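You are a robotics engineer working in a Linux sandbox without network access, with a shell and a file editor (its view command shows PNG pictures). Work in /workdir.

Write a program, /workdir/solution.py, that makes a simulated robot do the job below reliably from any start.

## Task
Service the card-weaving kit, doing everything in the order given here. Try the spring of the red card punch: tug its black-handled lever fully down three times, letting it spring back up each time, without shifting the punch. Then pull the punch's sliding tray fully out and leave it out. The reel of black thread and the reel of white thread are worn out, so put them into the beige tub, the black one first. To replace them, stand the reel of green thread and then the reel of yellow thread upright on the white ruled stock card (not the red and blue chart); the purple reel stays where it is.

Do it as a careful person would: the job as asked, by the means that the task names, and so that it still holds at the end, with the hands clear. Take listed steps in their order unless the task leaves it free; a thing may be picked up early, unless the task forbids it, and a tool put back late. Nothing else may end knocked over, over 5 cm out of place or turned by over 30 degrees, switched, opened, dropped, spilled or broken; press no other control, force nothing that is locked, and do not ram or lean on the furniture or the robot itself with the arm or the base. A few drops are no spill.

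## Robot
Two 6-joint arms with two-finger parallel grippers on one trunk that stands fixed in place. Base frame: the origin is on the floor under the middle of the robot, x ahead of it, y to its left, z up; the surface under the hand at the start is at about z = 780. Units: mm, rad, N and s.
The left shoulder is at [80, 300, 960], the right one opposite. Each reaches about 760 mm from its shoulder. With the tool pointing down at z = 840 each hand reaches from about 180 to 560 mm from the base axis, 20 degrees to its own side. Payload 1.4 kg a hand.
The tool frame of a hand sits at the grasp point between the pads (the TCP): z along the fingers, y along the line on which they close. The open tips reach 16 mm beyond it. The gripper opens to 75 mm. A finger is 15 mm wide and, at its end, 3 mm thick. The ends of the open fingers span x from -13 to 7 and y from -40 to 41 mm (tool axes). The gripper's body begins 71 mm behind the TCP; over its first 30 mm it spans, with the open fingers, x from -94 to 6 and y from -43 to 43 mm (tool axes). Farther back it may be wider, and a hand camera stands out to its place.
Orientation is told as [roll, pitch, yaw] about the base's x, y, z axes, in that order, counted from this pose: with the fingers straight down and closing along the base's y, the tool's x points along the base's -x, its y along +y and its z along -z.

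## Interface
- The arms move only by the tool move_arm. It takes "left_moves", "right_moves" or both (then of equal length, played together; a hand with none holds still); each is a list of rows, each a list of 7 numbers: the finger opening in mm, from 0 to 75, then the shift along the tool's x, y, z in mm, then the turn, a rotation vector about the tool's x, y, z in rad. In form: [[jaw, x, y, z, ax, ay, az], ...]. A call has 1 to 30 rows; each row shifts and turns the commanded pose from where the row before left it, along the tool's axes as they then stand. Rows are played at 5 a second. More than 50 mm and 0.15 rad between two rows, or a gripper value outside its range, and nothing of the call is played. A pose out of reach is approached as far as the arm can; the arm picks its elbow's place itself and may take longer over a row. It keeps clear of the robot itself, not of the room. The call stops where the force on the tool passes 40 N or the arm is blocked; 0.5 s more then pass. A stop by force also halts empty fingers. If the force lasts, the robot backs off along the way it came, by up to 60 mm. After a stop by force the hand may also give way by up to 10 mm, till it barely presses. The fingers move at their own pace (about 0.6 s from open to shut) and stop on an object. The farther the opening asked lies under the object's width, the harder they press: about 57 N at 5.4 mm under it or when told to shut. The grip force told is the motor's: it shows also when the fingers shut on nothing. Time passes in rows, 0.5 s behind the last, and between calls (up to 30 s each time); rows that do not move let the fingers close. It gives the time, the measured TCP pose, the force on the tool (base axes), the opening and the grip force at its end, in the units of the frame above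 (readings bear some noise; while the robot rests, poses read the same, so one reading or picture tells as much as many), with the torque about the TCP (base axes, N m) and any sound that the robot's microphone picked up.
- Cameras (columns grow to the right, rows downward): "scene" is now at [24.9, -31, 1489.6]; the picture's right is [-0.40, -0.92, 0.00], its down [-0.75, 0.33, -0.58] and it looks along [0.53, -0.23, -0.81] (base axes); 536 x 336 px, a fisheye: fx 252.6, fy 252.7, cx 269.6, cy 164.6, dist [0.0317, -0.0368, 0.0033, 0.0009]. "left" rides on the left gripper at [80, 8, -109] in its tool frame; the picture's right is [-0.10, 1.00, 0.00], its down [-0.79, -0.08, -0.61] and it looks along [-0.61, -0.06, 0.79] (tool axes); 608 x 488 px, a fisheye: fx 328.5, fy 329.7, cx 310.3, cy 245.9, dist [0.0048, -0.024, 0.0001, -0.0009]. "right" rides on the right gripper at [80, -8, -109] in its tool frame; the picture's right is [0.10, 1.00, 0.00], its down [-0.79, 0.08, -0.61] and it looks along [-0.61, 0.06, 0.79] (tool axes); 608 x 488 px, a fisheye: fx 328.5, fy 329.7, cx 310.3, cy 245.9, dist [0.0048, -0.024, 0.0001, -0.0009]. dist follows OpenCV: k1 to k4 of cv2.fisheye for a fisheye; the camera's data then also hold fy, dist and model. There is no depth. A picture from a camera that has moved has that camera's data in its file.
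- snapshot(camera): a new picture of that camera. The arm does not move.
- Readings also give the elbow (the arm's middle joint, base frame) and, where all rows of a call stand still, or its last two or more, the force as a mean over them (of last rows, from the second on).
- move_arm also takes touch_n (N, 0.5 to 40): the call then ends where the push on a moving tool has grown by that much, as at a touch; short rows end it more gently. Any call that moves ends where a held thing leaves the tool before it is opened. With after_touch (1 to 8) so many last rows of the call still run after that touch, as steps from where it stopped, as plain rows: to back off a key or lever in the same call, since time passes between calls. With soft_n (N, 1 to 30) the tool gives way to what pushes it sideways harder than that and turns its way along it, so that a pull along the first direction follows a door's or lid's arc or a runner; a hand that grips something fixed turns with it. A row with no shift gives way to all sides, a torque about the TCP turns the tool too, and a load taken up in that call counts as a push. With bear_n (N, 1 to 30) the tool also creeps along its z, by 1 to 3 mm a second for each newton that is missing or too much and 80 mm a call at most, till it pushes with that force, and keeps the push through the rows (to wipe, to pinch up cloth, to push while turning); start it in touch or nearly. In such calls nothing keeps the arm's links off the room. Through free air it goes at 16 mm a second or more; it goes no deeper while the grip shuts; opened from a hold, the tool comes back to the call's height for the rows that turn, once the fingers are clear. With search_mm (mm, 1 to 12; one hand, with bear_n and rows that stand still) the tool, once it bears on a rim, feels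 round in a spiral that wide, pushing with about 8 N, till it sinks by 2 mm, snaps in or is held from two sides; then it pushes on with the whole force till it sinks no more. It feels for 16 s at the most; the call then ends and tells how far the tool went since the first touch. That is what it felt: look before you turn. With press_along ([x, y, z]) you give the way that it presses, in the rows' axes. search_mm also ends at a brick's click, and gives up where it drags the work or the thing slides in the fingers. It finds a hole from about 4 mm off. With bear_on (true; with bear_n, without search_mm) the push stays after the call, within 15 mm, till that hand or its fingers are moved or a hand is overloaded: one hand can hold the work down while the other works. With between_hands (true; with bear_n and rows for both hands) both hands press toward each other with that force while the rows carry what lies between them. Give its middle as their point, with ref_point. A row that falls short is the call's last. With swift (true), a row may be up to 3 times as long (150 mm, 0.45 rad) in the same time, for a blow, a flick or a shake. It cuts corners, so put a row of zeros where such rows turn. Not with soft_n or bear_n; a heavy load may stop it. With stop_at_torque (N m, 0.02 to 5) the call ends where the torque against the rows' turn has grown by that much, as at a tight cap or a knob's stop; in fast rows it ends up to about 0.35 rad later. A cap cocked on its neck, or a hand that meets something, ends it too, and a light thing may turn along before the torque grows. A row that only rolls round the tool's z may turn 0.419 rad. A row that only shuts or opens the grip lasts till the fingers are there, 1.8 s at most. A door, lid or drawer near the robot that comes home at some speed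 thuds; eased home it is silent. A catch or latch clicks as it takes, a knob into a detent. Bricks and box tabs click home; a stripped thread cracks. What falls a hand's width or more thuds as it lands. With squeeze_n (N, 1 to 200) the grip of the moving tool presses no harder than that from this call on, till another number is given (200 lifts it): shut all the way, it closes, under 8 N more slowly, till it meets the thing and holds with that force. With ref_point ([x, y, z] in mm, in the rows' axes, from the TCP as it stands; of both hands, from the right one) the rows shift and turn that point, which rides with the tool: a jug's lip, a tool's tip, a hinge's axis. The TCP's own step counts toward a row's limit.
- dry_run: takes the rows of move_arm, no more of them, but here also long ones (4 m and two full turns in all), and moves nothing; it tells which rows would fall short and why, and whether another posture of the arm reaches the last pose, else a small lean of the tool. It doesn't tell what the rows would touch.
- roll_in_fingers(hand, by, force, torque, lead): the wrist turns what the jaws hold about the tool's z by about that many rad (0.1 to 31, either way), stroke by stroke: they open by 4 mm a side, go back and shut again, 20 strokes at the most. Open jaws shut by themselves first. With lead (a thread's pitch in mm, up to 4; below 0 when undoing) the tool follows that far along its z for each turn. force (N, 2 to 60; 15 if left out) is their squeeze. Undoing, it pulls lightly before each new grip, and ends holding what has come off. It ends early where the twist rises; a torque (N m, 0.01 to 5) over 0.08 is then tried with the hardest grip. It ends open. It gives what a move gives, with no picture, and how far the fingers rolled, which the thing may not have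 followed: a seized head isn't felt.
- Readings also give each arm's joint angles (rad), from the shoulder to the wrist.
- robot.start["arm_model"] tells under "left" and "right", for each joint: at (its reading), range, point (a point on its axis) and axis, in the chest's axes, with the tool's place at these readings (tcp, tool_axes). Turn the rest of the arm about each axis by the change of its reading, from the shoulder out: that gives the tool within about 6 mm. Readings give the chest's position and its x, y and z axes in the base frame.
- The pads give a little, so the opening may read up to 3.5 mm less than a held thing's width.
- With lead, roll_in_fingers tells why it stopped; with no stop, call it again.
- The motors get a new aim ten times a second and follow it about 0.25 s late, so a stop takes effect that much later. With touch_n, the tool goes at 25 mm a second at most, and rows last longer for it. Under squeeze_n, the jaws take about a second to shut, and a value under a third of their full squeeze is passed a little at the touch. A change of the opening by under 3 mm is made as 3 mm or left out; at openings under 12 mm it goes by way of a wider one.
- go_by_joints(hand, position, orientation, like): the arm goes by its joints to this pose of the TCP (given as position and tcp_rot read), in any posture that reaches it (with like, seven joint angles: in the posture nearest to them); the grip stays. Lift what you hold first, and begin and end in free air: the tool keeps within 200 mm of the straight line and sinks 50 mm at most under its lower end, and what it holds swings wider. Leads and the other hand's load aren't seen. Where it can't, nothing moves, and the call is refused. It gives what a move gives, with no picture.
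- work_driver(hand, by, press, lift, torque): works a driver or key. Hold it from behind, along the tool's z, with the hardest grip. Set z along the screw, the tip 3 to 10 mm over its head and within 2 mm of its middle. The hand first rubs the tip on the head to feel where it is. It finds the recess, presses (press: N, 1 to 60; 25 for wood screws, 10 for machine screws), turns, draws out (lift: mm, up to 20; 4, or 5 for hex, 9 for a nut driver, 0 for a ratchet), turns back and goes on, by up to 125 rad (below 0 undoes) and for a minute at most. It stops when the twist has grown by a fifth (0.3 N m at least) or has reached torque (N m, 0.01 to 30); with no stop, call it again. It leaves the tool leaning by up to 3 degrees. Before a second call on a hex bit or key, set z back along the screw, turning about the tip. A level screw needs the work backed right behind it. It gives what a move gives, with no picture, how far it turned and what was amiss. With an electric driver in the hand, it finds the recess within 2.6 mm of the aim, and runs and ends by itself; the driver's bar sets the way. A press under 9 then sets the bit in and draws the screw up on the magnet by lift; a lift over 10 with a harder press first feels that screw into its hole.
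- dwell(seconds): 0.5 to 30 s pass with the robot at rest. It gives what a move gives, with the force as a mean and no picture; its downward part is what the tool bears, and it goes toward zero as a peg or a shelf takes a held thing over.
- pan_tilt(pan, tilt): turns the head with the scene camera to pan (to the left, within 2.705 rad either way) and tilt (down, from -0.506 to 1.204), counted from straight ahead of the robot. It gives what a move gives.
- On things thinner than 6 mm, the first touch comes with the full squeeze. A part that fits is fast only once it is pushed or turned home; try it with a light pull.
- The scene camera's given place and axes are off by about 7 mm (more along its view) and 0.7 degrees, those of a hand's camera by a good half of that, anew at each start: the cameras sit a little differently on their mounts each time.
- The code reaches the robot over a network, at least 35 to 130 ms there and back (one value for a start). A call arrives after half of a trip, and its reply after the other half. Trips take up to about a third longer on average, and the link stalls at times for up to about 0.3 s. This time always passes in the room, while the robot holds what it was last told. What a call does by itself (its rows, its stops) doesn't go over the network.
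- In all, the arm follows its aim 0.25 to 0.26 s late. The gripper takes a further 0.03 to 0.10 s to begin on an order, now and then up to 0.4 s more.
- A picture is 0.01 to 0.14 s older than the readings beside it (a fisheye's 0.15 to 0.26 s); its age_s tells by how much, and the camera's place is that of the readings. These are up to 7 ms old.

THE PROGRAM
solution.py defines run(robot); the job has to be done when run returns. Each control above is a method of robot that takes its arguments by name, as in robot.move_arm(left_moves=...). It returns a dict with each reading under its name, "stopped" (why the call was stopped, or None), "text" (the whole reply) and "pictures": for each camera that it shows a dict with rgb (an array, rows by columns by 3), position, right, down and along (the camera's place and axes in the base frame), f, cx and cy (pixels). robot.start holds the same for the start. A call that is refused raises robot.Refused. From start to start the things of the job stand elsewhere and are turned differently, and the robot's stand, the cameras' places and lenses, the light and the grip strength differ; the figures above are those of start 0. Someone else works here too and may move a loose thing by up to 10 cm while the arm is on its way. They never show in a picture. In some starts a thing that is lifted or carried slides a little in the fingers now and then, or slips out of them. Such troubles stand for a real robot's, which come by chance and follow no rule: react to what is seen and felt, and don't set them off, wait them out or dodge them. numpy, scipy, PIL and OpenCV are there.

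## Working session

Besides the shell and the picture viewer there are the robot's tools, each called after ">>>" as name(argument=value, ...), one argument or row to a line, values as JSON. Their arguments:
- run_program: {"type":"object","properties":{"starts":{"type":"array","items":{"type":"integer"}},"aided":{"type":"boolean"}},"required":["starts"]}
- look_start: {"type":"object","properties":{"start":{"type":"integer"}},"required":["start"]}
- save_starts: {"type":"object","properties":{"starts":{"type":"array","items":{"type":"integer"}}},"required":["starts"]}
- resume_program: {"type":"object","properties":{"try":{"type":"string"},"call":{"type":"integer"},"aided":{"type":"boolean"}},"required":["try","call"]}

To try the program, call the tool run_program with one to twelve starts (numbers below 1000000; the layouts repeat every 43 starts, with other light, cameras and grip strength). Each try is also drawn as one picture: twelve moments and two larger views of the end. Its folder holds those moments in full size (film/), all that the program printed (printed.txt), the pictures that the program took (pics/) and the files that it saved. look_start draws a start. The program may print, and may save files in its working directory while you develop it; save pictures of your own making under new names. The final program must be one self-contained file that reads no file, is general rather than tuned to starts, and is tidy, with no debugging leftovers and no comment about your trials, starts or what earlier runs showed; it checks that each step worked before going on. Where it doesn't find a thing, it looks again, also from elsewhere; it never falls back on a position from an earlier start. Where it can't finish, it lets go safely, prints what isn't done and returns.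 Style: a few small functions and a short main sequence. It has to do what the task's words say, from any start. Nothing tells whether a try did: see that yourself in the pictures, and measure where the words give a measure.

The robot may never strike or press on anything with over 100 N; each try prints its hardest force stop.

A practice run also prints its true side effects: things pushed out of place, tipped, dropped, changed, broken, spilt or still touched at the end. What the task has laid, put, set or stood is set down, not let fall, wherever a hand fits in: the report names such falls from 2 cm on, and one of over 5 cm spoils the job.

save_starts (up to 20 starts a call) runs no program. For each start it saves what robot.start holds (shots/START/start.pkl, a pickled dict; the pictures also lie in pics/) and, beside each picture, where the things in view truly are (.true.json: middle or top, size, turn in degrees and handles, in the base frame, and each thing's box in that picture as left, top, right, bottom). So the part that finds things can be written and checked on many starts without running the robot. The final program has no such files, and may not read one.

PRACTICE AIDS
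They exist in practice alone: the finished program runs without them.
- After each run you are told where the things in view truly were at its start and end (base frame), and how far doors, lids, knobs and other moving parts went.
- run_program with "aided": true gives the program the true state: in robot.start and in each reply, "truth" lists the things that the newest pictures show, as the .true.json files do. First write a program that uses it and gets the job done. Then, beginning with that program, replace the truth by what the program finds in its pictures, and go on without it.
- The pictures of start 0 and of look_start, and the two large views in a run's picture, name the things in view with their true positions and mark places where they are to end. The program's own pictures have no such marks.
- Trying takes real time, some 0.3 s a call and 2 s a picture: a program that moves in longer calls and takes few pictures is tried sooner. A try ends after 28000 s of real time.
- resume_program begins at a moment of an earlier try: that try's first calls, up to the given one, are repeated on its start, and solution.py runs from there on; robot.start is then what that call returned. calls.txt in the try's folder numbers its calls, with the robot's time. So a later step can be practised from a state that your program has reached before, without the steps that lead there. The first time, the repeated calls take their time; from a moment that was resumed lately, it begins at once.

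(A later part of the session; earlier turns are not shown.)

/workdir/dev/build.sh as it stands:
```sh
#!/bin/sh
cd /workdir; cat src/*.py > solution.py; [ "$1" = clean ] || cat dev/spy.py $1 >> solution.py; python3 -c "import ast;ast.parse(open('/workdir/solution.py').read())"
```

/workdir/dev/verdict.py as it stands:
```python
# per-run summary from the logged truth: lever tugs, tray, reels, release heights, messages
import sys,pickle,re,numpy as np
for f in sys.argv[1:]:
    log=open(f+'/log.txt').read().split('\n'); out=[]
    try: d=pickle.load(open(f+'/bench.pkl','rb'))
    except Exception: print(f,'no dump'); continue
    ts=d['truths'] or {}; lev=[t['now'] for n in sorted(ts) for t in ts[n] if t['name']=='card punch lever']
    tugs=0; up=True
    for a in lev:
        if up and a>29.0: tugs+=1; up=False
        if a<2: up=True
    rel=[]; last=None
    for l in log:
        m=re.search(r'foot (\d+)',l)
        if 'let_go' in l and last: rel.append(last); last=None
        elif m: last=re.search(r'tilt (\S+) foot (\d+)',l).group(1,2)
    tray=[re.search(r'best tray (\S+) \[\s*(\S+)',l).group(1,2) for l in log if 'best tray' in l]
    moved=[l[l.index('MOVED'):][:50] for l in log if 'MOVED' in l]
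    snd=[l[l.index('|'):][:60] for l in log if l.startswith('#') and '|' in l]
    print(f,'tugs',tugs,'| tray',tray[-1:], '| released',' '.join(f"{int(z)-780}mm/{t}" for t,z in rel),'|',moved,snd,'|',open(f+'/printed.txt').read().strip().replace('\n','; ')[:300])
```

>>> run_program(
  starts=[76,77,79,80],
  aided=true,
)

```text
start 76: the program ran to its end; ended at 656 s after 382 calls; force stops 0; side effects: none; picture: runs/070_start76/film.png
truly, at the start (base frame, mm): card punch lever middle [717.0, 160.0, 932.0], turned to -0.0 degrees (shut 0.0, open 36.0); card punch tray middle [709.0, 160.0, 801.0], slid to 0.0 (shut 0.0, open 120.0); thread spool middle [640.0, -54.0, 805.0], turned -90.0 degrees; waste tub middle [613.0, -219.0, 828.0], turned 106.0 degrees; thread spool middle [640.0, -86.0, 805.0], turned -90.0 degrees; thread spool middle [435.0, 103.0, 801.0], turned 146.0 degrees; pasteboard stock card middle [466.0, -88.0, 780.0], turned 114.0 degrees; thread spool middle [481.0, -264.0, 801.0], turned 170.0 degrees; thread spool middle [530.0, -370.0, 801.0], turned -90.0 degrees; sponge middle [650.0, 400.0, 796.0]; ink pad middle [520.0, 550.0, 788.0], turned -90.0 degrees; bead dish middle [640.0, -70.0, 796.0], turned -90.0 degrees; card punch middle [680.0, 160.0, 827.0], turned -90.0 degrees; rubber stamp middle [680.0, 570.0, 819.0], turned -90.0 degrees; card punch ram middle [779.0, 160.0, 839.0], slid to -0.0 (shut 0.0, open 10.0); threading chart middle [783.0, -180.0, 780.0], its own corners [[727.0, -90.0, 780.0], [721.0, -265.0, 780.0], [839.0, -270.0, 780.0], [845.0, -94.0, 780.0]], 100% lying open
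truly, at the end (base frame, mm): card punch lever middle [717.0, 160.0, 932.0], turned to -0.0 degrees (shut 0.0, open 36.0); card punch tray middle [589.0, 160.0, 801.0], slid to 120.0 (shut 0.0, open 120.0); thread spool middle [646.0, -227.0, 805.0], turned 145.0 degrees; waste tub middle [613.0, -219.0, 828.0], turned 106.0 degrees; thread spool middle [628.0, -206.0, 808.0], turned -145.0 degrees; thread spool middle [456.0, -64.0, 802.0], turned 136.0 degrees; pasteboard stock card middle [466.0, -88.0, 780.0], turned 114.0 degrees; thread spool middle [477.0, -114.0, 802.0], turned 179.0 degrees; thread spool middle [530.0, -370.0, 801.0], turned -90.0 degrees; ink pad middle [520.0, 550.0, 788.0], turned -90.0 degrees; sponge middle [650.0, 400.0, 796.0]; blue card blank middle [610.0, 160.0, 800.0], turned -90.0 degrees
truly, parts that move: card punch lever turns from 0 (shut) to 36 (open) degrees: -0 at the start, -0 to 29.4 on the way, -0 at the end; card punch tray slides from 0 (shut) to 120 (open) mm: 0 at the start, 0 to 120 on the way, 120 at the end; card punch ram slides from 0 (shut) to 10 (open) mm: -0 at the start, -0 to 8 on the way, -0 at the end; bead box lid turns from 0 (shut) to 170 (open) degrees: -0 at the start, -0 to -0 on the way, -0 at the end
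calls 382 pictures 55 cpu 83 MB 497

start 77: the program ran to its end; ended at 667 s after 380 calls; force stops 0; side effects: none; picture: runs/070_start77/film.png
truly, at the start (base frame, mm): card punch lever middle [717.0, 110.0, 932.0], turned to -0.0 degrees (shut 0.0, open 36.0); card punch tray middle [709.0, 110.0, 801.0], slid to 0.0 (shut 0.0, open 120.0); thread spool middle [640.0, -104.0, 805.0], turned -90.0 degrees; waste tub middle [592.0, -308.0, 828.0], turned -86.0 degrees; thread spool middle [640.0, -136.0, 805.0], turned -90.0 degrees; thread spool middle [626.0, -34.0, 801.0], turned -12.0 degrees; pasteboard stock card middle [485.0, -56.0, 780.0], turned 178.0 degrees; thread spool middle [485.0, -208.0, 801.0], turned -36.0 degrees; thread spool middle [530.0, -420.0, 801.0], turned -90.0 degrees; ink pad middle [520.0, 500.0, 788.0], turned -90.0 degrees; sponge middle [650.0, 350.0, 796.0]; bead dish middle [640.0, -120.0, 796.0], turned -90.0 degrees; rubber stamp middle [680.0, 520.0, 819.0], turned -90.0 degrees; card punch middle [680.0, 110.0, 827.0], turned -90.0 degrees; threading chart middle [783.0, -230.0, 780.0], its own corners [[727.0, -140.0, 780.0], [721.0, -315.0, 780.0], [839.0, -320.0, 780.0], [845.0, -144.0, 780.0]], 100% lying open; green card blank middle [790.0, 425.0, 780.0], turned -95.0 degrees
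truly, at the end (base frame, mm): card punch lever middle [717.0, 110.0, 932.0], turned to -0.0 degrees (shut 0.0, open 36.0); card punch tray middle [589.0, 110.0, 801.0], slid to 120.0 (shut 0.0, open 120.0); thread spool middle [616.0, -300.0, 805.0], turned -30.0 degrees; waste tub middle [592.0, -308.0, 828.0], turned -86.0 degrees; thread spool middle [465.0, -63.0, 802.0], turned -22.0 degrees; pasteboard stock card middle [485.0, -56.0, 780.0], turned 178.0 degrees; thread spool middle [516.0, -55.0, 802.0], turned -15.0 degrees; thread spool middle [530.0, -420.0, 801.0], turned -90.0 degrees; ink pad middle [520.0, 500.0, 788.0], turned -90.0 degrees; sponge middle [650.0, 350.0, 796.0]; rubber stamp middle [680.0, 520.0, 819.0], turned -90.0 degrees
truly, parts that move: card punch lever turns from 0 (shut) to 36 (open) degrees: -0 at the start, -0 to 29.4 on the way, -0 at the end; card punch tray slides from 0 (shut) to 120 (open) mm: 0 at the start, 0 to 120 on the way, 120 at the end; card punch ram slides from 0 (shut) to 10 (open) mm: -0 at the start, -0 to 8 on the way, -0 at the end; bead box lid turns from 0 (shut) to 170 (open) degrees: -0 at the start, -0 to -0 on the way, -0 at the end
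calls 380 pictures 53 cpu 74 MB 515

start 79: the program ran to its end; ended at 716 s after 386 calls; force stops 0; side effects: none; picture: runs/070_start79/film.png
truly, at the start (base frame, mm): card punch lever middle [667.0, 160.0, 932.0], turned to -0.0 degrees (shut 0.0, open 36.0); card punch tray middle [659.0, 160.0, 801.0], slid to 0.0 (shut 0.0, open 120.0); thread spool middle [590.0, -54.0, 805.0], turned -90.0 degrees; waste tub middle [482.0, -248.0, 828.0], turned 177.0 degrees; thread spool middle [590.0, -86.0, 805.0], turned -90.0 degrees; thread spool middle [584.0, 46.0, 801.0], turned 107.0 degrees; pasteboard stock card middle [423.0, 0.0, 780.0], turned 156.0 degrees; thread spool middle [455.0, -143.0, 801.0], turned -180.0 degrees; thread spool middle [480.0, -370.0, 801.0], turned -90.0 degrees; sponge middle [600.0, 400.0, 796.0]; ink pad middle [470.0, 550.0, 788.0], turned -90.0 degrees; bead dish middle [590.0, -70.0, 796.0], turned -90.0 degrees; card punch middle [630.0, 160.0, 827.0], turned -90.0 degrees; card punch ram middle [729.0, 160.0, 839.0], slid to -0.0 (shut 0.0, open 10.0); rubber stamp middle [630.0, 570.0, 819.0], turned -90.0 degrees; threading chart middle [733.0, -180.0, 780.0], its own corners [[677.0, -90.0, 780.0], [671.0, -265.0, 780.0], [789.0, -270.0, 780.0], [795.0, -94.0, 780.0]], 100% lying open
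truly, at the end (base frame, mm): card punch lever middle [667.0, 160.0, 932.0], turned to -0.0 degrees (shut 0.0, open 36.0); card punch tray middle [539.0, 160.0, 801.0], slid to 120.0 (shut 0.0, open 120.0); thread spool middle [505.0, -256.0, 805.0], turned 138.0 degrees; waste tub middle [482.0, -248.0, 828.0], turned 177.0 degrees; thread spool middle [475.0, -218.0, 805.0], turned -159.0 degrees; thread spool middle [399.0, 9.0, 802.0], turned 97.0 degrees; pasteboard stock card middle [423.0, 0.0, 780.0], turned 156.0 degrees; thread spool middle [456.0, -17.0, 802.0], turned -170.0 degrees; thread spool middle [480.0, -370.0, 801.0], turned -90.0 degrees; ink pad middle [470.0, 550.0, 788.0], turned -90.0 degrees; sponge middle [600.0, 400.0, 796.0]; blue card blank middle [560.0, 160.0, 800.0], turned -90.0 degrees; rubber stamp middle [630.0, 570.0, 819.0], turned -90.0 degrees
truly, parts that move: card punch lever turns from 0 (shut) to 36 (open) degrees: -0 at the start, -0 to 29.4 on the way, -0 at the end; card punch tray slides from 0 (shut) to 120 (open) mm: 0 at the start, 0 to 120 on the way, 120 at the end; card punch ram slides from 0 (shut) to 10 (open) mm: -0 at the start, -0 to 8 on the way, -0 at the end; bead box lid turns from 0 (shut) to 170 (open) degrees: -0 at the start, -0 to -0 on the way, -0 at the end
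calls 386 pictures 53 cpu 74 MB 463

start 80: the program ran to its end; ended at 653 s after 379 calls; force stops 0; side effects: none; picture: runs/070_start80/film.png
truly, at the start (base frame, mm): card punch lever middle [667.0, 110.0, 932.0], turned to -0.0 degrees (shut 0.0, open 36.0); card punch tray middle [659.0, 110.0, 801.0], slid to 0.0 (shut 0.0, open 120.0); thread spool middle [590.0, -104.0, 805.0], turned -90.0 degrees; waste tub middle [606.0, -371.0, 828.0], turned 47.0 degrees; thread spool middle [590.0, -136.0, 805.0], turned -90.0 degrees; thread spool middle [404.0, 154.0, 801.0], turned -52.0 degrees; pasteboard stock card middle [414.0, -120.0, 780.0], turned 88.0 degrees; thread spool middle [447.0, -276.0, 801.0], turned -173.0 degrees; thread spool middle [480.0, -420.0, 801.0], turned -90.0 degrees; sponge middle [600.0, 350.0, 796.0]; ink pad middle [470.0, 500.0, 788.0], turned -90.0 degrees; bead dish middle [590.0, -120.0, 796.0], turned -90.0 degrees; rubber stamp middle [630.0, 520.0, 819.0], turned -90.0 degrees; card punch middle [630.0, 110.0, 827.0], turned -90.0 degrees; threading chart middle [733.0, -230.0, 780.0], its own corners [[677.0, -140.0, 780.0], [671.0, -315.0, 780.0], [789.0, -320.0, 780.0], [795.0, -144.0, 780.0]], 100% lying open; green card blank middle [740.0, 425.0, 780.0], turned -95.0 degrees
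truly, at the end (base frame, mm): card punch lever middle [667.0, 110.0, 932.0], turned to -0.0 degrees (shut 0.0, open 36.0); card punch tray middle [539.0, 110.0, 801.0], slid to 120.0 (shut 0.0, open 120.0); waste tub middle [606.0, -371.0, 828.0], turned 47.0 degrees; thread spool middle [632.0, -391.0, 805.0], turned 145.0 degrees; thread spool middle [415.0, -94.0, 802.0], turned -82.0 degrees; pasteboard stock card middle [414.0, -120.0, 780.0], turned 88.0 degrees; thread spool middle [414.0, -148.0, 802.0], turned -162.0 degrees; thread spool middle [480.0, -420.0, 801.0], turned -90.0 degrees; ink pad middle [470.0, 500.0, 788.0], turned -90.0 degrees; sponge middle [600.0, 350.0, 796.0]; rubber stamp middle [630.0, 520.0, 819.0], turned -90.0 degrees; blue card blank middle [560.0, 110.0, 800.0], turned -90.0 degrees
truly, parts that move: card punch lever turns from 0 (shut) to 36 (open) degrees: -0 at the start, -0 to 29.4 on the way, -0 at the end; card punch tray slides from 0 (shut) to 120 (open) mm: 0 at the start, 0 to 120 on the way, 120 at the end; card punch ram slides from 0 (shut) to 10 (open) mm: -0 at the start, -0 to 8 on the way, -0 at the end; bead box lid turns from 0 (shut) to 170 (open) degrees: -0 at the start, -0 to -0 on the way, -0 at the end
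calls 379 pictures 53 cpu 72 MB 502
```

```bash
cd /workdir; python3 dev/verdict.py runs/070_start*; for f in runs/070_start*; do echo -n "${f#runs/} "; awk '/set_down>let_go/{n++} n==2 && /arrived>inspect>view_point>travel/ && !/park/ && !d {printf "%s ", $0; d=1} d==1 && /fit tub/ {print $0; d=2}' $f/log.txt | sed -e 's/.*travel[>_a-z]* //' -e 's/F\[.*fit tub v1 n1//' | cut -c1-150; grep -c "peer>" $f/log.txt; grep AMISS $f/log.txt; done; awk '/plan_put/{n++} n>=2' runs/070_start76/log.txt | head -48 | cut -c1-230
```

```text
runs/070_start76 tugs 3 | tray [('0.71', '0.')] | released 3mm/20/24 20mm/21/32 1mm/0/0 1mm/1/0 | [] [] | calls 382 pictures 55 cpu 83 MB 497
runs/070_start77 tugs 3 | tray [('0.68', '1.')] | released 9mm/20/20 9mm/10/13 1mm/2/2 1mm/0/0 | [] [] | calls 380 pictures 53 cpu 74 MB 515
runs/070_start79 tugs 3 | tray [('0.70', '2.')] | released 7mm/10/10 8mm/25/25 1mm/0/1 1mm/0/1 | [] [] | calls 386 pictures 53 cpu 74 MB 463
runs/070_start80 tugs 3 | tray [('0.71', '2.')] | released 10mm/8/7 9mm/10/9 1mm/0/0 1mm/0/0 | [] [] | calls 379 pictures 53 cpu 72 MB 502
070_start76 r n6 [ 550.7 -228.8  927.3] y2 t20 l-0  [ 617.  -218.1  780. ] yaw0 up1.00 s0.76 moved [0.4 0.7 0. ] 0.1s
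0
   AMISS white
070_start77 r n5 [ 537.  -306.   933.4] y2 t14 l-1  [ 591.3 -307.5  780. ] yaw0 up1.00 s0.80 moved [-0.2 -0.1  0. ] 0.1s
0
070_start79 r n5 [ 436.6 -254.9  942.4] y3 t10 l0  [ 482.3 -247.1  780. ] yaw0 up1.00 s0.84 moved [1.8 1.3 0. ] 0.1s
0
070_start80 r n9 [ 539.3 -362.5  929.7] y-3 t19 l-0  [ 608.  -373.4  780. ] yaw0 up1.00 s0.83 moved [3.1 0.2 0. ] 0.1s
0
   plan_put ['tub'] right [ 598.4 -203.   950.7] y-17 t31 l8 .. [ 606.7 -205.2  893.2] y-17 t28 l8 .. [ 615.  -207.4  835.7] y-16 t25 l8 4.1s
#261 459s move_reel>put>approach>travel r n17 [ 595.9 -199.7  944.6] y-17 t30 l7 F[-11.4  -1.6  -3.3] w25.9 g16.3 in hand [-8.4 -4.6 -1.5] tilt 21/32 foot 911
#262 460s move_reel>put>approach>steer r n5 [ 599.3 -203.6  950.4] y-17 t31 l8 F[ 0.4  1.1 -0.2] w25.9 g16.4 in hand [-7.6 -4.6 -1. ] tilt 22/33 foot 916
#264 picture 38 right move_reel>put>approach>refresh>look>view
   view 35 ties 6 0.8s
   fit dish v1 n1 [643.2 -67.2 780. ] yaw0 up1.00 s0.64 moved [-0.9  4.4  0. ] 0.1s
   fit tub v1 n1 [ 616.7 -218.8  780. ] yaw0 up1.00 s0.78 moved [0.1 0.6 0. ] 0.1s
   fit known black v1 n517 [ 646.3 -224.1  805.5] yaw0 up1.00 s0.69 moved [ 0.6 -0.3  0. ] 0.1s
#265 464s move_reel>put>set_down>follow>steer r n6 [ 599.9 -202.8  932. ] y-17 t30 l8 F[-4.7 -0.3 -1.1] w25.9 g16.0 in hand [-8.5 -4.3 -1.3] tilt 22/32 foot 898
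#266 466s move_reel>put>set_down>follow>steer r n6 [ 605.1 -202.5  920.2] y-17 t30 l8 F[-1.4  0.3  1.9] w25.9 g15.5 in hand [-6.7 -5.  -0.9] tilt 22/32 foot 885
#267 468s move_reel>put>set_down>follow>steer r n5 [ 604.1 -204.9  909. ] y-17 t28 l8 F[-4.8 -0.5 -0.7] w25.9 g15.8 in hand [-8.  -4.6 -0.8] tilt 21/32 foot 874
#268 469s move_reel>put>set_down>follow>steer r n6 [ 607.1 -204.4  896.1] y-17 t28 l8 F[-1.5 -0.2  1.3] w25.9 g15.9 in hand [-7.3 -5.2 -1.2] tilt 21/32 foot 861
#269 471s move_reel>put>set_down>follow>steer r n6 [ 608.  -206.1  869.7] y-17 t26 l8 F[-5.5 -0.1 -0.2] w25.9 g16.2 in hand [-7.4 -4.5 -0.8] tilt 21/32 foot 834
#270 473s move_reel>put>set_down>follow>steer r n6 [ 612.3 -206.1  857.5] y-17 t26 l8 F[ 0.1 -0.1  1.2] w25.9 g15.7 in hand [-8.4 -4.3 -1.6] tilt 21/32 foot 823
#271 475s move_reel>put>set_down>follow>steer r n6 [ 613.9 -207.8  830.9] y-16 t24 l8 F[-5.5 -0.4  0.2] w25.9 g15.7 in hand [-7.8 -4.9 -1. ] tilt 21/32 foot 795
#272 476s move_reel>put>set_down>follow>steer r n5 [ 615.4 -207.4  830.8] y-16 t25 l8 F[1.3 0.7 0. ] w25.9 g16.3 in hand [-8.1 -4.3 -0.8] tilt 21/32 foot 795
#273 478s move_reel>put>set_down>follow>steer r n5 [ 614.4 -208.   830.4] y-16 t25 l8 F[ 5.3  0.  -0.8] w25.9 g16.1 in hand [-8.6 -5.5 -1.2] tilt 21/32 foot 795
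#274 479s move_reel>put>set_down>follow>steer r n5 [ 614.3 -207.6  833.8] y-16 t24 l8 F[-1.4 -0.8 -2.3] w25.9 g16.2 in hand [-8.1 -5.   0.1] tilt 21/32 foot 797
#275 481s move_reel>put>set_down>follow>steer r n5 [ 615.2 -207.   836. ] y-16 t25 l8 F[ 2.8 -0.8 -0.9] w25.9 g16.1 in hand [-7.3 -4.6 -0.8] tilt 21/32 foot 800
#276 482s move_reel>put>set_down>let_go>grip r n5 [ 615.2 -206.7  836.1] y-16 t25 l8 F[ 1.5 -0.1 -1.6] w35.9 g0.1
#277 484s move_reel>put>set_down>rise>steer r n6 [ 614.  -206.3  855.8] y-16 t27 l8 F[ 4.9  0.4 -0.2] w35.9 g0.1
#278 486s move_reel>put>set_down>rise>steer r n6 [ 608.8 -205.   870.9] y-16 t26 l8 F[ 2.   0.3 -2.7] w35.9 g0.0
#279 488s move_reel>put>set_down>rise>steer r n6 [ 607.9 -204.1  898.7] y-17 t29 l8 F[6.3 0.6 1. ] w35.9 g0.1
#280 489s move_reel>put>set_down>rise>steer r n6 [ 603.7 -203.7  908.2] y-17 t28 l8 F[ 1.7  0.4 -1.2] w35.9 g0.1
#281 491s move_reel>put>set_down>rise>steer r n6 [ 600.2 -202.6  930.9] y-17 t30 l8 F[ 0.6  0.3 -1.5] w35.9 g0.0
#282 493s move_reel>put>set_down>rise>steer r n6 [ 597.9 -202.8  952.1] y-17 t31 l8 F[4.8 0.9 0.1] w35.9 g0.0
#283 495s move_reel>put>set_down>grip r n5 [ 597.9 -203.   951.1] y-17 t31 l8 F[-2.1 -0.9 -1.2] w74.7 g0.1
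#284 497s move_reel>arrived>inspect>view_point>travel r n6 [ 550.7 -228.8  927.3] y2 t20 l-0 F[9.4 1.7 2.8] w74.7 g0.0
#286 picture 39 right move_reel>arrived>inspect>refresh>look>view
   view 36 ties 6 0.7s
   fit card v1 n1 [468.3 -85.  780. ] yaw114 up1.00 s0.92 moved [1.1 2.8 0. ] 0.0s
   fit dish v1 n1 [642.8 -67.3 780. ] yaw0 up1.00 s0.57 moved [-1.3  4.4  0. ] 0.1s
   fit tub v1 n1 [ 617.  -218.1  780. ] yaw0 up1.00 s0.76 moved [0.4 0.7 0. ] 0.1s
   fit known black v1 n314 [ 647.5 -227.1  805.5] yaw0 up1.00 s0.69 moved [ 0.9 -3.8  0. ] 0.1s
   fit known white v1 n396 [ 630.1 -200.5  805.5] yaw0 up1.00 s0.59 moved [  7.7   4.8 -18.3] 0.0s
   fit fallen white v1 n5148 [ 646.2 -194.9  805.5] yaw-177 up-1.00 s0.47 moved [ 23.9  10.5 -18.3] 0.1s
   fit fallen white v1 n19008 [ 647.5 -197.1  808.4] yaw-154 up0.85 s0.62 moved [ 25.1   8.3 -15.4] 0.1s
   fit known white v1 n19008 [ 648.6 -202.6  811.2] yaw-115 up0.86 s0.70 moved [ 26.2   2.7 -12.6] 0.1s
   fit known purple v1 n1 [ 531.1 -369.   801.5] yaw0 up1.00 s0.84 moved [ 0.8 -0.3  0. ] 0.1s
   fit known white v1 n396 [ 630.1 -200.5  805.5] yaw0 up1.00 s0.59 moved [-18.5   2.1  -5.7] 0.0s
   fit fallen white v1 n5148 [ 646.2 -194.9  805.5] yaw-177 up-1.00 s0.47 moved [-2.3  7.7 -5.7] 0.1s
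   fit fallen white v1 n19008 [ 647.5 -197.1  808.4] yaw-154 up0.85 s0.62 moved [-1.1  5.5 -2.8] 0.1s
   fit known white v1 n19008 [ 648.6 -202.6  811.2] yaw-115 up0.86 s0.70 moved [0. 0. 0.] 0.1s
== state 286
#287 502s move_reel>arrived>inspect>view_point>travel r n7 [ 431.5 -108.1  934.2] y3 t9 l0 F[6.3 3.1 1.5] w74.7 g0.1
#289 picture 40 right move_reel>arrived>inspect>refresh>look>view
   view 37 ties 6 0.8s
   fit card v1 n1 [468.5 -86.3 780. ] yaw113 up1.00 s0.93 moved [1.4 1.5 0. ] 0.0s
```

```bash
cd /workdir; awk '/== state/{n++} n==7' runs/070_start76/log.txt | head -62 | cut -c1-230
```

```text
== state 226
#227 394s move_reel>arrived>inspect>view_point>travel r n3 [ 550.5 -229.1  929. ] y2 t19 l0 F[7.5 1.8 1.4] w75.1 g0.0
#229 picture 32 right move_reel>arrived>inspect>refresh>look>view
   view 29 ties 6 0.6s
   fit card v1 n1 [467.5 -85.8 780. ] yaw114 up1.00 s0.92 moved [0.4 2.  0. ] 0.0s
   fit tub v1 n1 [ 616.6 -219.4  780. ] yaw0 up1.00 s0.72 moved [ 0.2 -0.1  0. ] 0.1s
   fit known black v1 n517 [ 645.6 -224.4  805.5] yaw0 up1.00 s0.71 moved [-1.1  1.4  0. ] 0.1s
   fit known white v1 n1 [640.8 -86.3 805.5] yaw0 up1.00 s0.67 moved [-0.7 -1.2  0. ] 0.0s
   fit known purple v1 n1 [ 530.7 -369.5  801.5] yaw0 up1.00 s0.84 moved [ 0.3 -0.8  0. ] 0.1s
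#230 398s move_reel>arrived>inspect>view_point>travel r n5 [ 555.5 -115.4  940.2] y0 t29 l0 F[3.4 0.7 0.4] w75.1 g0.0
#232 picture 33 right move_reel>arrived>inspect>refresh>look>view
   view 30 ties 6 0.7s
   fit tub v1 n1 [ 614.1 -217.3  780. ] yaw0 up1.00 s0.79 moved [-2.4  2.1  0. ] 0.1s
   fit known white v1 n1 [641.3 -85.  805.5] yaw0 up1.00 s0.71 moved [-0.2  0.1  0. ] 0.1s
   plan_pick ['white', 'tub'] right [ 618.1 -101.3  877.2] y30 t25 l-24 .. [635.4 -87.4 825.2] y30 t25 l-24 .. [635.4 -87.4 825.2] y30 t25 l-24 3.3s
#233 405s move_reel>pick>approach>travel r n8 [ 620.5 -103.6  885.7] y30 t26 l-24 F[-0.7 -0.4  1.7] w75.1 g0.1
#234 408s move_reel>pick>approach>grip r n5 [ 621.  -104.3  882.5] y31 t25 l-24 F[-1.  -0.7  0.3] w46.2 g0.0
#235 409s move_reel>pick>approach>steer r n5 [ 618.1 -101.   877.8] y30 t25 l-24 F[-4.4 -2.4  1. ] w46.2 g0.0
#237 picture 34 right move_reel>pick>approach>refresh>look>view
   view 31 ties 6 0.6s
   fit known white v1 n1 [640.4 -87.5 805.5] yaw0 up1.00 s0.54 moved [-0.9 -2.5  0. ] 0.1s
   fit white v1 n4190 [ 720.8 -136.1  801.5] yaw0 up1.00 s0.65 moved [ 79.4 -51.1  -4. ] 0.2s
   AMISS white
#238 413s move_reel>pick>approach>inspect>view_point>travel r n8 [ 558.  -116.1  942.9] y-0 t30 l-0 F[9.7 4.2 1.9] w46.2 g0.0
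#240 picture 35 right move_reel>pick>approach>inspect>refresh>look>view
   view 32 ties 6 0.7s
   fit tub v1 n1 [ 615.9 -218.5  780. ] yaw0 up1.00 s0.78 moved [-0.7  1.   0. ] 0.1s
   fit known white v1 n1 [641.3 -84.5 805.5] yaw0 up1.00 s0.70 moved [-0.1  0.6  0. ] 0.1s
   plan_pick ['white', 'tub'] right [ 618.  -100.7  877.2] y30 t25 l-24 .. [635.4 -86.9 825.2] y30 t25 l-24 .. [635.4 -86.9 825.2] y30 t25 l-24 3.2s
#241 421s move_reel>pick>approach>travel r n8 [ 617.5 -101.3  881.5] y30 t25 l-23 F[ 0.6 -0.8  0.3] w46.2 g0.0
#242 422s move_reel>pick>approach>grip r n5 [ 618.8 -103.9  881.7] y30 t25 l-24 F[-3.7 -1.6 -0.7] w46.2 g0.0
#243 424s move_reel>pick>approach>steer r n5 [ 619.9 -100.   876.2] y30 t25 l-24 F[1.2 0.3 0.4] w46.2 g0.1
#245 picture 36 right move_reel>pick>approach>refresh>look>view
   view 33 ties 6 0.6s
   fit known white v1 n1 [641.2 -87.6 805.5] yaw0 up1.00 s0.56 moved [-0.  -3.2  0. ] 0.0s
   fit white v1 n4191 [ 720.2 -135.8  801.5] yaw0 up1.00 s0.65 moved [ 79.  -51.3  -4. ] 0.2s
#246 428s move_reel>pick>follow>steer r n6 [623.2 -98.9 861.1] y31 t25 l-24 F[0.4 0.2 0.6] w46.2 g0.1
#247 429s move_reel>pick>follow>steer r n6 [628.  -96.7 841.1] y31 t24 l-24 F[-6.3 -4.3 -0.2] w46.2 g0.1
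#248 431s move_reel>pick>follow>steer r n6 [636.5 -88.8 828.2] y30 t25 l-24 F[-6.2 -4.6 -0.1] w46.2 g0.1
#249 433s move_reel>pick>follow>steer r n5 [635.2 -89.8 823.5] y30 t25 l-24 F[-2.7 -2.   0.2] w46.2 g0.0
#250 434s move_reel>pick>follow>steer r n5 [635.4 -90.  823.6] y30 t25 l-24 F[-3.5 -1.5  0.1] w46.2 g0.1
#251 436s move_reel>pick>follow>steer r n5 [635.4 -90.  823.6] y30 t25 l-24 F[-5.4 -2.8 -0.9] w46.2 g0.1
#252 437s move_reel>pick>follow>steer r n5 [637.1 -89.1 829.6] y30 t25 l-24 F[-2.6 -1.2  0.7] w46.2 g0.0
#253 439s move_reel>pick>follow>steer r n5 [636.1 -88.9 827.1] y30 t25 l-24 F[0.1 1.2 1.3] w46.2 g0.0
#254 440s move_reel>pick>follow>steer r n5 [632.7 -90.5 818.4] y30 t24 l-24 F[2.3 1.8 0.8] w46.2 g0.1
#255 443s move_reel>pick>grip r n5 [634.3 -90.4 817.5] y30 t25 l-24 F[-3.  -1.3 -0.5] w25.9 g16.0
#256 445s move_reel>pick>rise>steer r n7 [627.7 -94.7 833.4] y31 t24 l-24 F[ 7.6  4.  -0.8] w25.9 g15.5 in hand [-0. -0. -0.] tilt 11/1 foot 797
#257 447s move_reel>pick>rise>steer r n7 [620.8 -98.4 858. ] y30 t25 l-24 F[ 6.9  4.  -0.5] w25.9 g16.3 in hand [-0.1 -0.6 -1.3] tilt 11/0 foot 823
#258 449s move_reel>pick>rise>steer r n6 [ 618.3 -104.2  876.2] y31 t25 l-24 F[ 6.2  3.8 -0.8] w25.9 g16.4 in hand [ 1.  -1.1 -0.1] tilt 11/0 foot 840
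#260 picture 37 right move_reel>pick>look>view
   view 34 ties 6 0.7s
   plan_put ['tub'] right [ 598.4 -203.   950.7] y-17 t31 l8 .. [ 606.7 -205.2  893.2] y-17 t28 l8 .. [ 615.  -207.4  835.7] y-16 t25 l8 4.1s
#261 459s move_reel>put>approach>travel r n17 [ 595.9 -199.7  944.6] y-17 t30 l7 F[-11.4  -1.6  -3.3] w25.9 g16.3 in hand [-8.4 -4.6 -1.5] tilt 21/32 foot 911
#262 460s move_reel>put>approach>steer r n5 [ 599.3 -203.6  950.4] y-17 t31 l8 F[ 0.4  1.1 -0.2] w25.9 g16.4 in hand [-7.6 -4.6 -1. ] tilt 22/33 foot 916
#264 picture 38 right move_reel>put>approach>refresh>look>view
   view 35 ties 6 0.8s
   fit dish v1 n1 [643.2 -67.2 780. ] yaw0 up1.00 s0.64 moved [-0.9  4.4  0. ] 0.1s
   fit tub v1 n1 [ 616.7 -218.8  780. ] yaw0 up1.00 s0.78 moved [0.1 0.6 0. ] 0.1s
   fit known black v1 n517 [ 646.3 -224.1  805.5] yaw0 up1.00 s0.69 moved [ 0.6 -0.3  0. ] 0.1s
#265 464s move_reel>put>set_down>follow>steer r n6 [ 599.9 -202.8  932. ] y-17 t30 l8 F[-4.7 -0.3 -1.1] w25.9 g16.0 in hand [-8.5 -4.3 -1.3] tilt 22/32 foot 898
#266 466s move_reel>put>set_down>follow>steer r n6 [ 605.1 -202.5  920.2] y-17 t30 l8 F[-1.4  0.3  1.9] w25.9 g15.5 in hand [-6.7 -5.  -0.9] tilt 22/32 foot 885
#267 468s move_reel>put>set_down>follow>steer r n5 [ 604.1 -204.9  909. ] y-17 t28 l8 F[-4.8 -0.5 -0.7] w25.9 g15.8 in hand [-8.  -4.6 -0.8] tilt 21/32 foot 874
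```

```bash
cd /workdir; dev/build.sh clean; grep -c "development logging" solution.py; md5sum solution.py; wc -l solution.py
```

```text
0
82293d63fcf48dcf5740ac7f63ec3c4a  solution.py
1520 solution.py
```

>>> run_program(
  starts=[38,39,40,41,42],
)

```text
start 38: the program ran to its end; ended at 644 s after 371 calls; force stops 0; side effects: none; picture: runs/071_start38/film.png
truly, at the start (base frame, mm): card punch lever middle [717.0, 160.0, 932.0], turned to -0.0 degrees (shut 0.0, open 36.0); card punch tray middle [709.0, 160.0, 801.0], slid to 0.0 (shut 0.0, open 120.0); thread spool middle [640.0, -54.0, 805.0], turned -90.0 degrees; waste tub middle [656.0, -293.0, 828.0], turned 163.0 degrees; thread spool middle [640.0, -86.0, 805.0], turned -90.0 degrees; thread spool middle [455.0, 69.0, 801.0], turned 42.0 degrees; pasteboard stock card middle [481.0, -92.0, 780.0], turned -43.0 degrees; thread spool middle [482.0, -224.0, 801.0], turned -138.0 degrees; thread spool middle [530.0, -370.0, 801.0], turned -90.0 degrees; sponge middle [650.0, 400.0, 796.0]; ink pad middle [520.0, 550.0, 788.0], turned -90.0 degrees; bead dish middle [640.0, -70.0, 796.0], turned -90.0 degrees; card punch middle [680.0, 160.0, 827.0], turned -90.0 degrees; rubber stamp middle [680.0, 570.0, 819.0], turned -90.0 degrees; card punch ram middle [779.0, 160.0, 839.0], slid to -0.0 (shut 0.0, open 10.0); threading chart middle [783.0, -180.0, 780.0], its own corners [[727.0, -90.0, 780.0], [721.0, -265.0, 780.0], [839.0, -270.0, 780.0], [845.0, -94.0, 780.0]], 100% lying open
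truly, at the end (base frame, mm): card punch lever middle [717.0, 160.0, 932.0], turned to -0.0 degrees (shut 0.0, open 36.0); card punch tray middle [589.0, 160.0, 801.0], slid to 120.0 (shut 0.0, open 120.0); waste tub middle [657.0, -292.0, 828.0], turned 163.0 degrees; thread spool middle [459.0, -74.0, 802.0], turned 32.0 degrees; pasteboard stock card middle [481.0, -92.0, 780.0], turned -43.0 degrees; thread spool middle [506.0, -112.0, 802.0], turned -138.0 degrees; thread spool middle [530.0, -370.0, 801.0], turned -90.0 degrees; ink pad middle [520.0, 550.0, 788.0], turned -90.0 degrees; sponge middle [650.0, 400.0, 796.0]
truly, parts that move: card punch lever turns from 0 (shut) to 36 (open) degrees: -0 at the start, -0 to 29.4 on the way, -0 at the end; card punch tray slides from 0 (shut) to 120 (open) mm: 0 at the start, 0 to 120 on the way, 120 at the end; card punch ram slides from 0 (shut) to 10 (open) mm: -0 at the start, -0 to 8 on the way, -0 at the end; bead box lid turns from 0 (shut) to 170 (open) degrees: -0 at the start, -0 to -0 on the way, -0 at the end

start 39: the program ran to its end; ended at 683 s after 394 calls; force stops 0; side effects: none; picture: runs/071_start39/film.png
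truly, at the start (base frame, mm): card punch lever middle [617.0, 210.0, 932.0], turned to -0.0 degrees (shut 0.0, open 36.0); card punch tray middle [609.0, 210.0, 801.0], slid to 0.0 (shut 0.0, open 120.0); thread spool middle [540.0, -4.0, 805.0], turned -90.0 degrees; waste tub middle [538.0, -228.0, 828.0], turned -16.0 degrees; thread spool middle [540.0, -36.0, 805.0], turned -90.0 degrees; thread spool middle [348.0, 182.0, 801.0], turned -7.0 degrees; pasteboard stock card middle [390.0, 3.0, 780.0], turned -19.0 degrees; thread spool middle [427.0, -136.0, 801.0], turned 155.0 degrees; thread spool middle [430.0, -320.0, 801.0], turned -90.0 degrees; sponge middle [550.0, 450.0, 796.0]; card punch middle [580.0, 210.0, 827.0], turned -90.0 degrees; card punch ram middle [679.0, 210.0, 839.0], slid to -0.0 (shut 0.0, open 10.0); ink pad middle [420.0, 600.0, 788.0], turned -90.0 degrees; bead dish middle [540.0, -20.0, 796.0], turned -90.0 degrees; bead box lid middle [721.0, -327.0, 805.0], turned to -0.0 degrees (shut 0.0, open 170.0); red bead box middle [721.0, -330.0, 792.0], turned -91.0 degrees
truly, at the end (base frame, mm): card punch lever middle [617.0, 210.0, 932.0], turned to -0.0 degrees (shut 0.0, open 36.0); card punch tray middle [489.0, 210.0, 801.0], slid to 120.0 (shut 0.0, open 120.0); thread spool middle [564.0, -244.0, 805.0], turned 170.0 degrees; waste tub middle [538.0, -228.0, 828.0], turned -16.0 degrees; thread spool middle [363.0, 11.0, 802.0], turned -27.0 degrees; pasteboard stock card middle [390.0, 3.0, 780.0], turned -19.0 degrees; thread spool middle [419.0, -4.0, 802.0], turned 175.0 degrees; thread spool middle [430.0, -320.0, 801.0], turned -90.0 degrees; ink pad middle [420.0, 600.0, 788.0], turned -90.0 degrees; sponge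 middle [550.0, 450.0, 796.0]; blue card blank middle [510.0, 210.0, 800.0], turned -90.0 degrees; rubber stamp middle [580.0, 620.0, 819.0], turned -90.0 degrees; card punch middle [580.0, 210.0, 827.0], turned -90.0 degrees
truly, parts that move: card punch lever turns from 0 (shut) to 36 (open) degrees: -0 at the start, -0 to 29.4 on the way, -0 at the end; card punch tray slides from 0 (shut) to 120 (open) mm: 0 at the start, 0 to 120 on the way, 120 at the end; card punch ram slides from 0 (shut) to 10 (open) mm: -0 at the start, -0 to 8 on the way, -0 at the end; bead box lid turns from 0 (shut) to 170 (open) degrees: -0 at the start, -0 to -0 on the way, -0 at the end

start 40: the program ran to its end; ended at 631 s after 377 calls; force stops 0; side effects: none; picture: runs/071_start40/film.png
truly, at the start (base frame, mm): card punch lever middle [717.0, 110.0, 932.0], turned to -0.0 degrees (shut 0.0, open 36.0); card punch tray middle [709.0, 110.0, 801.0], slid to 0.0 (shut 0.0, open 120.0); thread spool middle [640.0, -104.0, 805.0], turned -90.0 degrees; waste tub middle [643.0, -356.0, 828.0], turned -168.0 degrees; thread spool middle [640.0, -136.0, 805.0], turned -90.0 degrees; thread spool middle [516.0, -4.0, 801.0], turned -110.0 degrees; pasteboard stock card middle [478.0, -170.0, 780.0], turned 104.0 degrees; thread spool middle [448.0, -361.0, 801.0], turned -141.0 degrees; thread spool middle [530.0, -420.0, 801.0], turned -90.0 degrees; ink pad middle [520.0, 500.0, 788.0], turned -90.0 degrees; sponge middle [650.0, 350.0, 796.0]; bead dish middle [640.0, -120.0, 796.0], turned -90.0 degrees; rubber stamp middle [680.0, 520.0, 819.0], turned -90.0 degrees; card punch middle [680.0, 110.0, 827.0], turned -90.0 degrees; threading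 chart middle [783.0, -230.0, 780.0], its own corners [[727.0, -140.0, 780.0], [721.0, -315.0, 780.0], [839.0, -320.0, 780.0], [845.0, -144.0, 780.0]], 100% lying open; green card blank middle [790.0, 425.0, 780.0], turned -95.0 degrees
truly, at the end (base frame, mm): card punch lever middle [717.0, 110.0, 932.0], turned to -0.0 degrees (shut 0.0, open 36.0); card punch tray middle [589.0, 110.0, 801.0], slid to 120.0 (shut 0.0, open 120.0); thread spool middle [654.0, -328.0, 805.0], turned -157.0 degrees; waste tub middle [643.0, -356.0, 828.0], turned -168.0 degrees; thread spool middle [665.0, -376.0, 805.0], turned 179.0 degrees; thread spool middle [471.0, -141.0, 802.0], turned -119.0 degrees; pasteboard stock card middle [478.0, -170.0, 780.0], turned 104.0 degrees; thread spool middle [484.0, -198.0, 802.0], turned -121.0 degrees; thread spool middle [530.0, -420.0, 801.0], turned -90.0 degrees; ink pad middle [520.0, 500.0, 788.0], turned -90.0 degrees; sponge middle [650.0, 350.0, 796.0]; rubber stamp middle [680.0, 520.0, 819.0], turned -90.0 degrees
truly, parts that move: card punch lever turns from 0 (shut) to 36 (open) degrees: -0 at the start, -0 to 29.4 on the way, -0 at the end; card punch tray slides from 0 (shut) to 120 (open) mm: 0 at the start, 0 to 120 on the way, 120 at the end; card punch ram slides from 0 (shut) to 10 (open) mm: -0 at the start, -0 to 8 on the way, -0 at the end; bead box lid turns from 0 (shut) to 170 (open) degrees: -0 at the start, -0 to -0 on the way, -0 at the end

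start 41: the program ran to its end; ended at 689 s after 393 calls; force stops 0; side effects: none; picture: runs/071_start41/film.png
truly, at the start (base frame, mm): card punch lever middle [717.0, 110.0, 932.0], turned to -0.0 degrees (shut 0.0, open 36.0); card punch tray middle [709.0, 110.0, 801.0], slid to 0.0 (shut 0.0, open 120.0); thread spool middle [640.0, -104.0, 805.0], turned -90.0 degrees; waste tub middle [627.0, -300.0, 828.0], turned -70.0 degrees; thread spool middle [640.0, -136.0, 805.0], turned -90.0 degrees; thread spool middle [484.0, -45.0, 801.0], turned -141.0 degrees; pasteboard stock card middle [499.0, -143.0, 780.0], turned -151.0 degrees; thread spool middle [449.0, -224.0, 801.0], turned -102.0 degrees; thread spool middle [530.0, -420.0, 801.0], turned -90.0 degrees; ink pad middle [520.0, 500.0, 788.0], turned -90.0 degrees; sponge middle [650.0, 350.0, 796.0]; bead dish middle [640.0, -120.0, 796.0], turned -90.0 degrees; rubber stamp middle [680.0, 520.0, 819.0], turned -90.0 degrees; card punch middle [680.0, 110.0, 827.0], turned -90.0 degrees; threading chart middle [783.0, -230.0, 780.0], its own corners [[727.0, -140.0, 780.0], [721.0, -315.0, 780.0], [839.0, -320.0, 780.0], [845.0, -144.0, 780.0]], 100% lying open; green card blank middle [790.0, 425.0, 780.0], turned -95.0 degrees
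truly, at the end (base frame, mm): card punch lever middle [717.0, 110.0, 932.0], turned to -0.0 degrees (shut 0.0, open 36.0); card punch tray middle [589.0, 110.0, 801.0], slid to 120.0 (shut 0.0, open 120.0); thread spool middle [656.0, -290.0, 805.0], turned -31.0 degrees; waste tub middle [627.0, -300.0, 828.0], turned -70.0 degrees; thread spool middle [638.0, -314.0, 805.0], turned -117.0 degrees; thread spool middle [475.0, -157.0, 802.0], turned -151.0 degrees; pasteboard stock card middle [499.0, -143.0, 780.0], turned -151.0 degrees; thread spool middle [530.0, -125.0, 802.0], turned -94.0 degrees; thread spool middle [530.0, -420.0, 801.0], turned -90.0 degrees; ink pad middle [520.0, 500.0, 788.0], turned -90.0 degrees; sponge middle [650.0, 350.0, 796.0]; rubber stamp middle [680.0, 520.0, 819.0], turned -90.0 degrees
truly, parts that move: card punch lever turns from 0 (shut) to 36 (open) degrees: -0 at the start, -0 to 29.4 on the way, -0 at the end; card punch tray slides from 0 (shut) to 120 (open) mm: 0 at the start, 0 to 120 on the way, 120 at the end; card punch ram slides from 0 (shut) to 10 (open) mm: -0 at the start, -0 to 8 on the way, -0 at the end; bead box lid turns from 0 (shut) to 170 (open) degrees: -0 at the start, -0 to -0 on the way, -0 at the end

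start 42: the program ran to its end; ended at 690 s after 377 calls; force stops 0; side effects: none; picture: runs/071_start42/film.png
truly, at the start (base frame, mm): card punch lever middle [567.0, 260.0, 932.0], turned to -0.0 degrees (shut 0.0, open 36.0); card punch tray middle [559.0, 260.0, 801.0], slid to 0.0 (shut 0.0, open 120.0); thread spool middle [490.0, 46.0, 805.0], turned -90.0 degrees; waste tub middle [492.0, -204.0, 828.0], turned 161.0 degrees; thread spool middle [490.0, 14.0, 805.0], turned -90.0 degrees; thread spool middle [333.0, 254.0, 801.0], turned 43.0 degrees; pasteboard stock card middle [337.0, 92.0, 780.0], turned -67.0 degrees; thread spool middle [346.0, -46.0, 801.0], turned 0.0 degrees; thread spool middle [380.0, -270.0, 801.0], turned -90.0 degrees; card punch middle [530.0, 260.0, 827.0], turned -90.0 degrees; card punch ram middle [629.0, 260.0, 839.0], slid to -0.0 (shut 0.0, open 10.0); sponge middle [500.0, 500.0, 796.0]; bead box lid middle [671.0, -277.0, 805.0], turned to -0.0 degrees (shut 0.0, open 170.0); red bead box middle [671.0, -280.0, 792.0], turned -91.0 degrees; bead dish middle [490.0, 30.0, 796.0], turned -90.0 degrees; threading chart middle [633.0, -80.0, 780.0], its own corners [[577.0, 10.0, 780.0], [571.0, -165.0, 780.0], [689.0, -170.0, 780.0], [695.0, 6.0, 780.0]], 100% lying open
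truly, at the end (base frame, mm): card punch lever middle [567.0, 260.0, 932.0], turned to -0.0 degrees (shut 0.0, open 36.0); card punch tray middle [439.0, 260.0, 801.0], slid to 120.0 (shut 0.0, open 120.0); thread spool middle [515.0, -216.0, 805.0], turned 147.0 degrees; waste tub middle [492.0, -204.0, 828.0], turned 161.0 degrees; thread spool middle [497.0, -172.0, 805.0], turned -109.0 degrees; thread spool middle [327.0, 119.0, 802.0], turned 23.0 degrees; pasteboard stock card middle [337.0, 92.0, 780.0], turned -67.0 degrees; thread spool middle [349.0, 67.0, 802.0], turned 10.0 degrees; thread spool middle [380.0, -270.0, 801.0], turned -90.0 degrees; blue card blank middle [460.0, 260.0, 800.0], turned -90.0 degrees; sponge middle [500.0, 500.0, 796.0]; ink pad middle [370.0, 650.0, 788.0], turned -90.0 degrees; card punch middle [530.0, 260.0, 827.0], turned -90.0 degrees; card punch ram middle [629.0, 260.0, 839.0], slid to -0.0 (shut 0.0, open 10.0); rubber stamp middle [530.0, 670.0, 819.0], turned -90.0 degrees; green card blank middle [640.0, 575.0, 780.0], turned -95.0 degrees
truly, parts that move: card punch lever turns from 0 (shut) to 36 (open) degrees: -0 at the start, -0 to 29.4 on the way, -0 at the end; card punch tray slides from 0 (shut) to 120 (open) mm: 0 at the start, 0 to 120 on the way, 120 at the end; card punch ram slides from 0 (shut) to 10 (open) mm: -0 at the start, -0 to 8 on the way, -0 at the end; bead box lid turns from 0 (shut) to 170 (open) degrees: -0 at the start, -0 to -0 on the way, -0 at the end
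```

```bash
cd /workdir && md5sum solution.py && wc -l solution.py && python3 dev/endcheck.py 38:657,-292:481,-92 39:538,-228:390,3; cat dev/endcheck.py; ls -t | head -20
```

```text
82293d63fcf48dcf5740ac7f63ec3c4a  solution.py
1520 solution.py
"""usage: endcheck.py run:tubx,tuby:cardx,cardy ... ; crops of the last near views of the tub and the card"""
import sys; exec(open('/workdir/dev/lib.py').read())
rows=[]
for arg in sys.argv[1:]:
    run,tub,card=arg.split(':'); f=glob.glob(f'/workdir/runs/*_start{run}')[0] if len(glob.glob(f'/workdir/runs/*_start{run}'))==1 else sorted(glob.glob(f'/workdir/runs/*_start{run}'))[-1]
    vs=[]
    for j in sorted(glob.glob(f+'/pics/*.json')):
        if 'scene' in j or 'true' in j: continue
        d=json.load(open(j)); d['rgb']=cv2.imread(j[:-4]+'png'); v=View(d); v.n=os.path.basename(j)[:-5]; vs.append(v)
    cells=[]
    for xy,z,count,r in ((tub,830,3,95),(card,795,1,105)):
        p=np.array([*map(float,xy.split(',')),z]); good=[v for v in vs if length(v.pixels(p[None])[0]-(310,190))<150 and length(place(v.pose)-p)<345 and (z<800 or v.pose[2,3]-p[2]>0.9*length((place(v.pose)-p)[:2]))]
        for v in ([None]*count+good)[-count:]:
            if v is None: cells.append(np.zeros((240,240,3),np.uint8)); continue
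            u=v.pixels(p[None])[0].astype(int)+200; im=cv2.copyMakeBorder(v.rgb,200,200,200,200,0)[u[1]-r:u[1]+r,u[0]-r:u[0]+r]
            im=np.ascontiguousarray((255*(cv2.resize(im,(240,240),interpolation=cv2.INTER_CUBIC)/255.)**0.75).astype(np.uint8)[::-1,::-1])
            cv2.putText(im,f'{run} {v.n}',(3,14),0,0.5,(0,255,255),1); cells.append(im)
    rows.append(np.hstack(cells))
cv2.imwrite('/workdir/tmp/a.png',np.vstack(rows))
runs
solution.py
tmp
dev
src
shots
pics
start0
```

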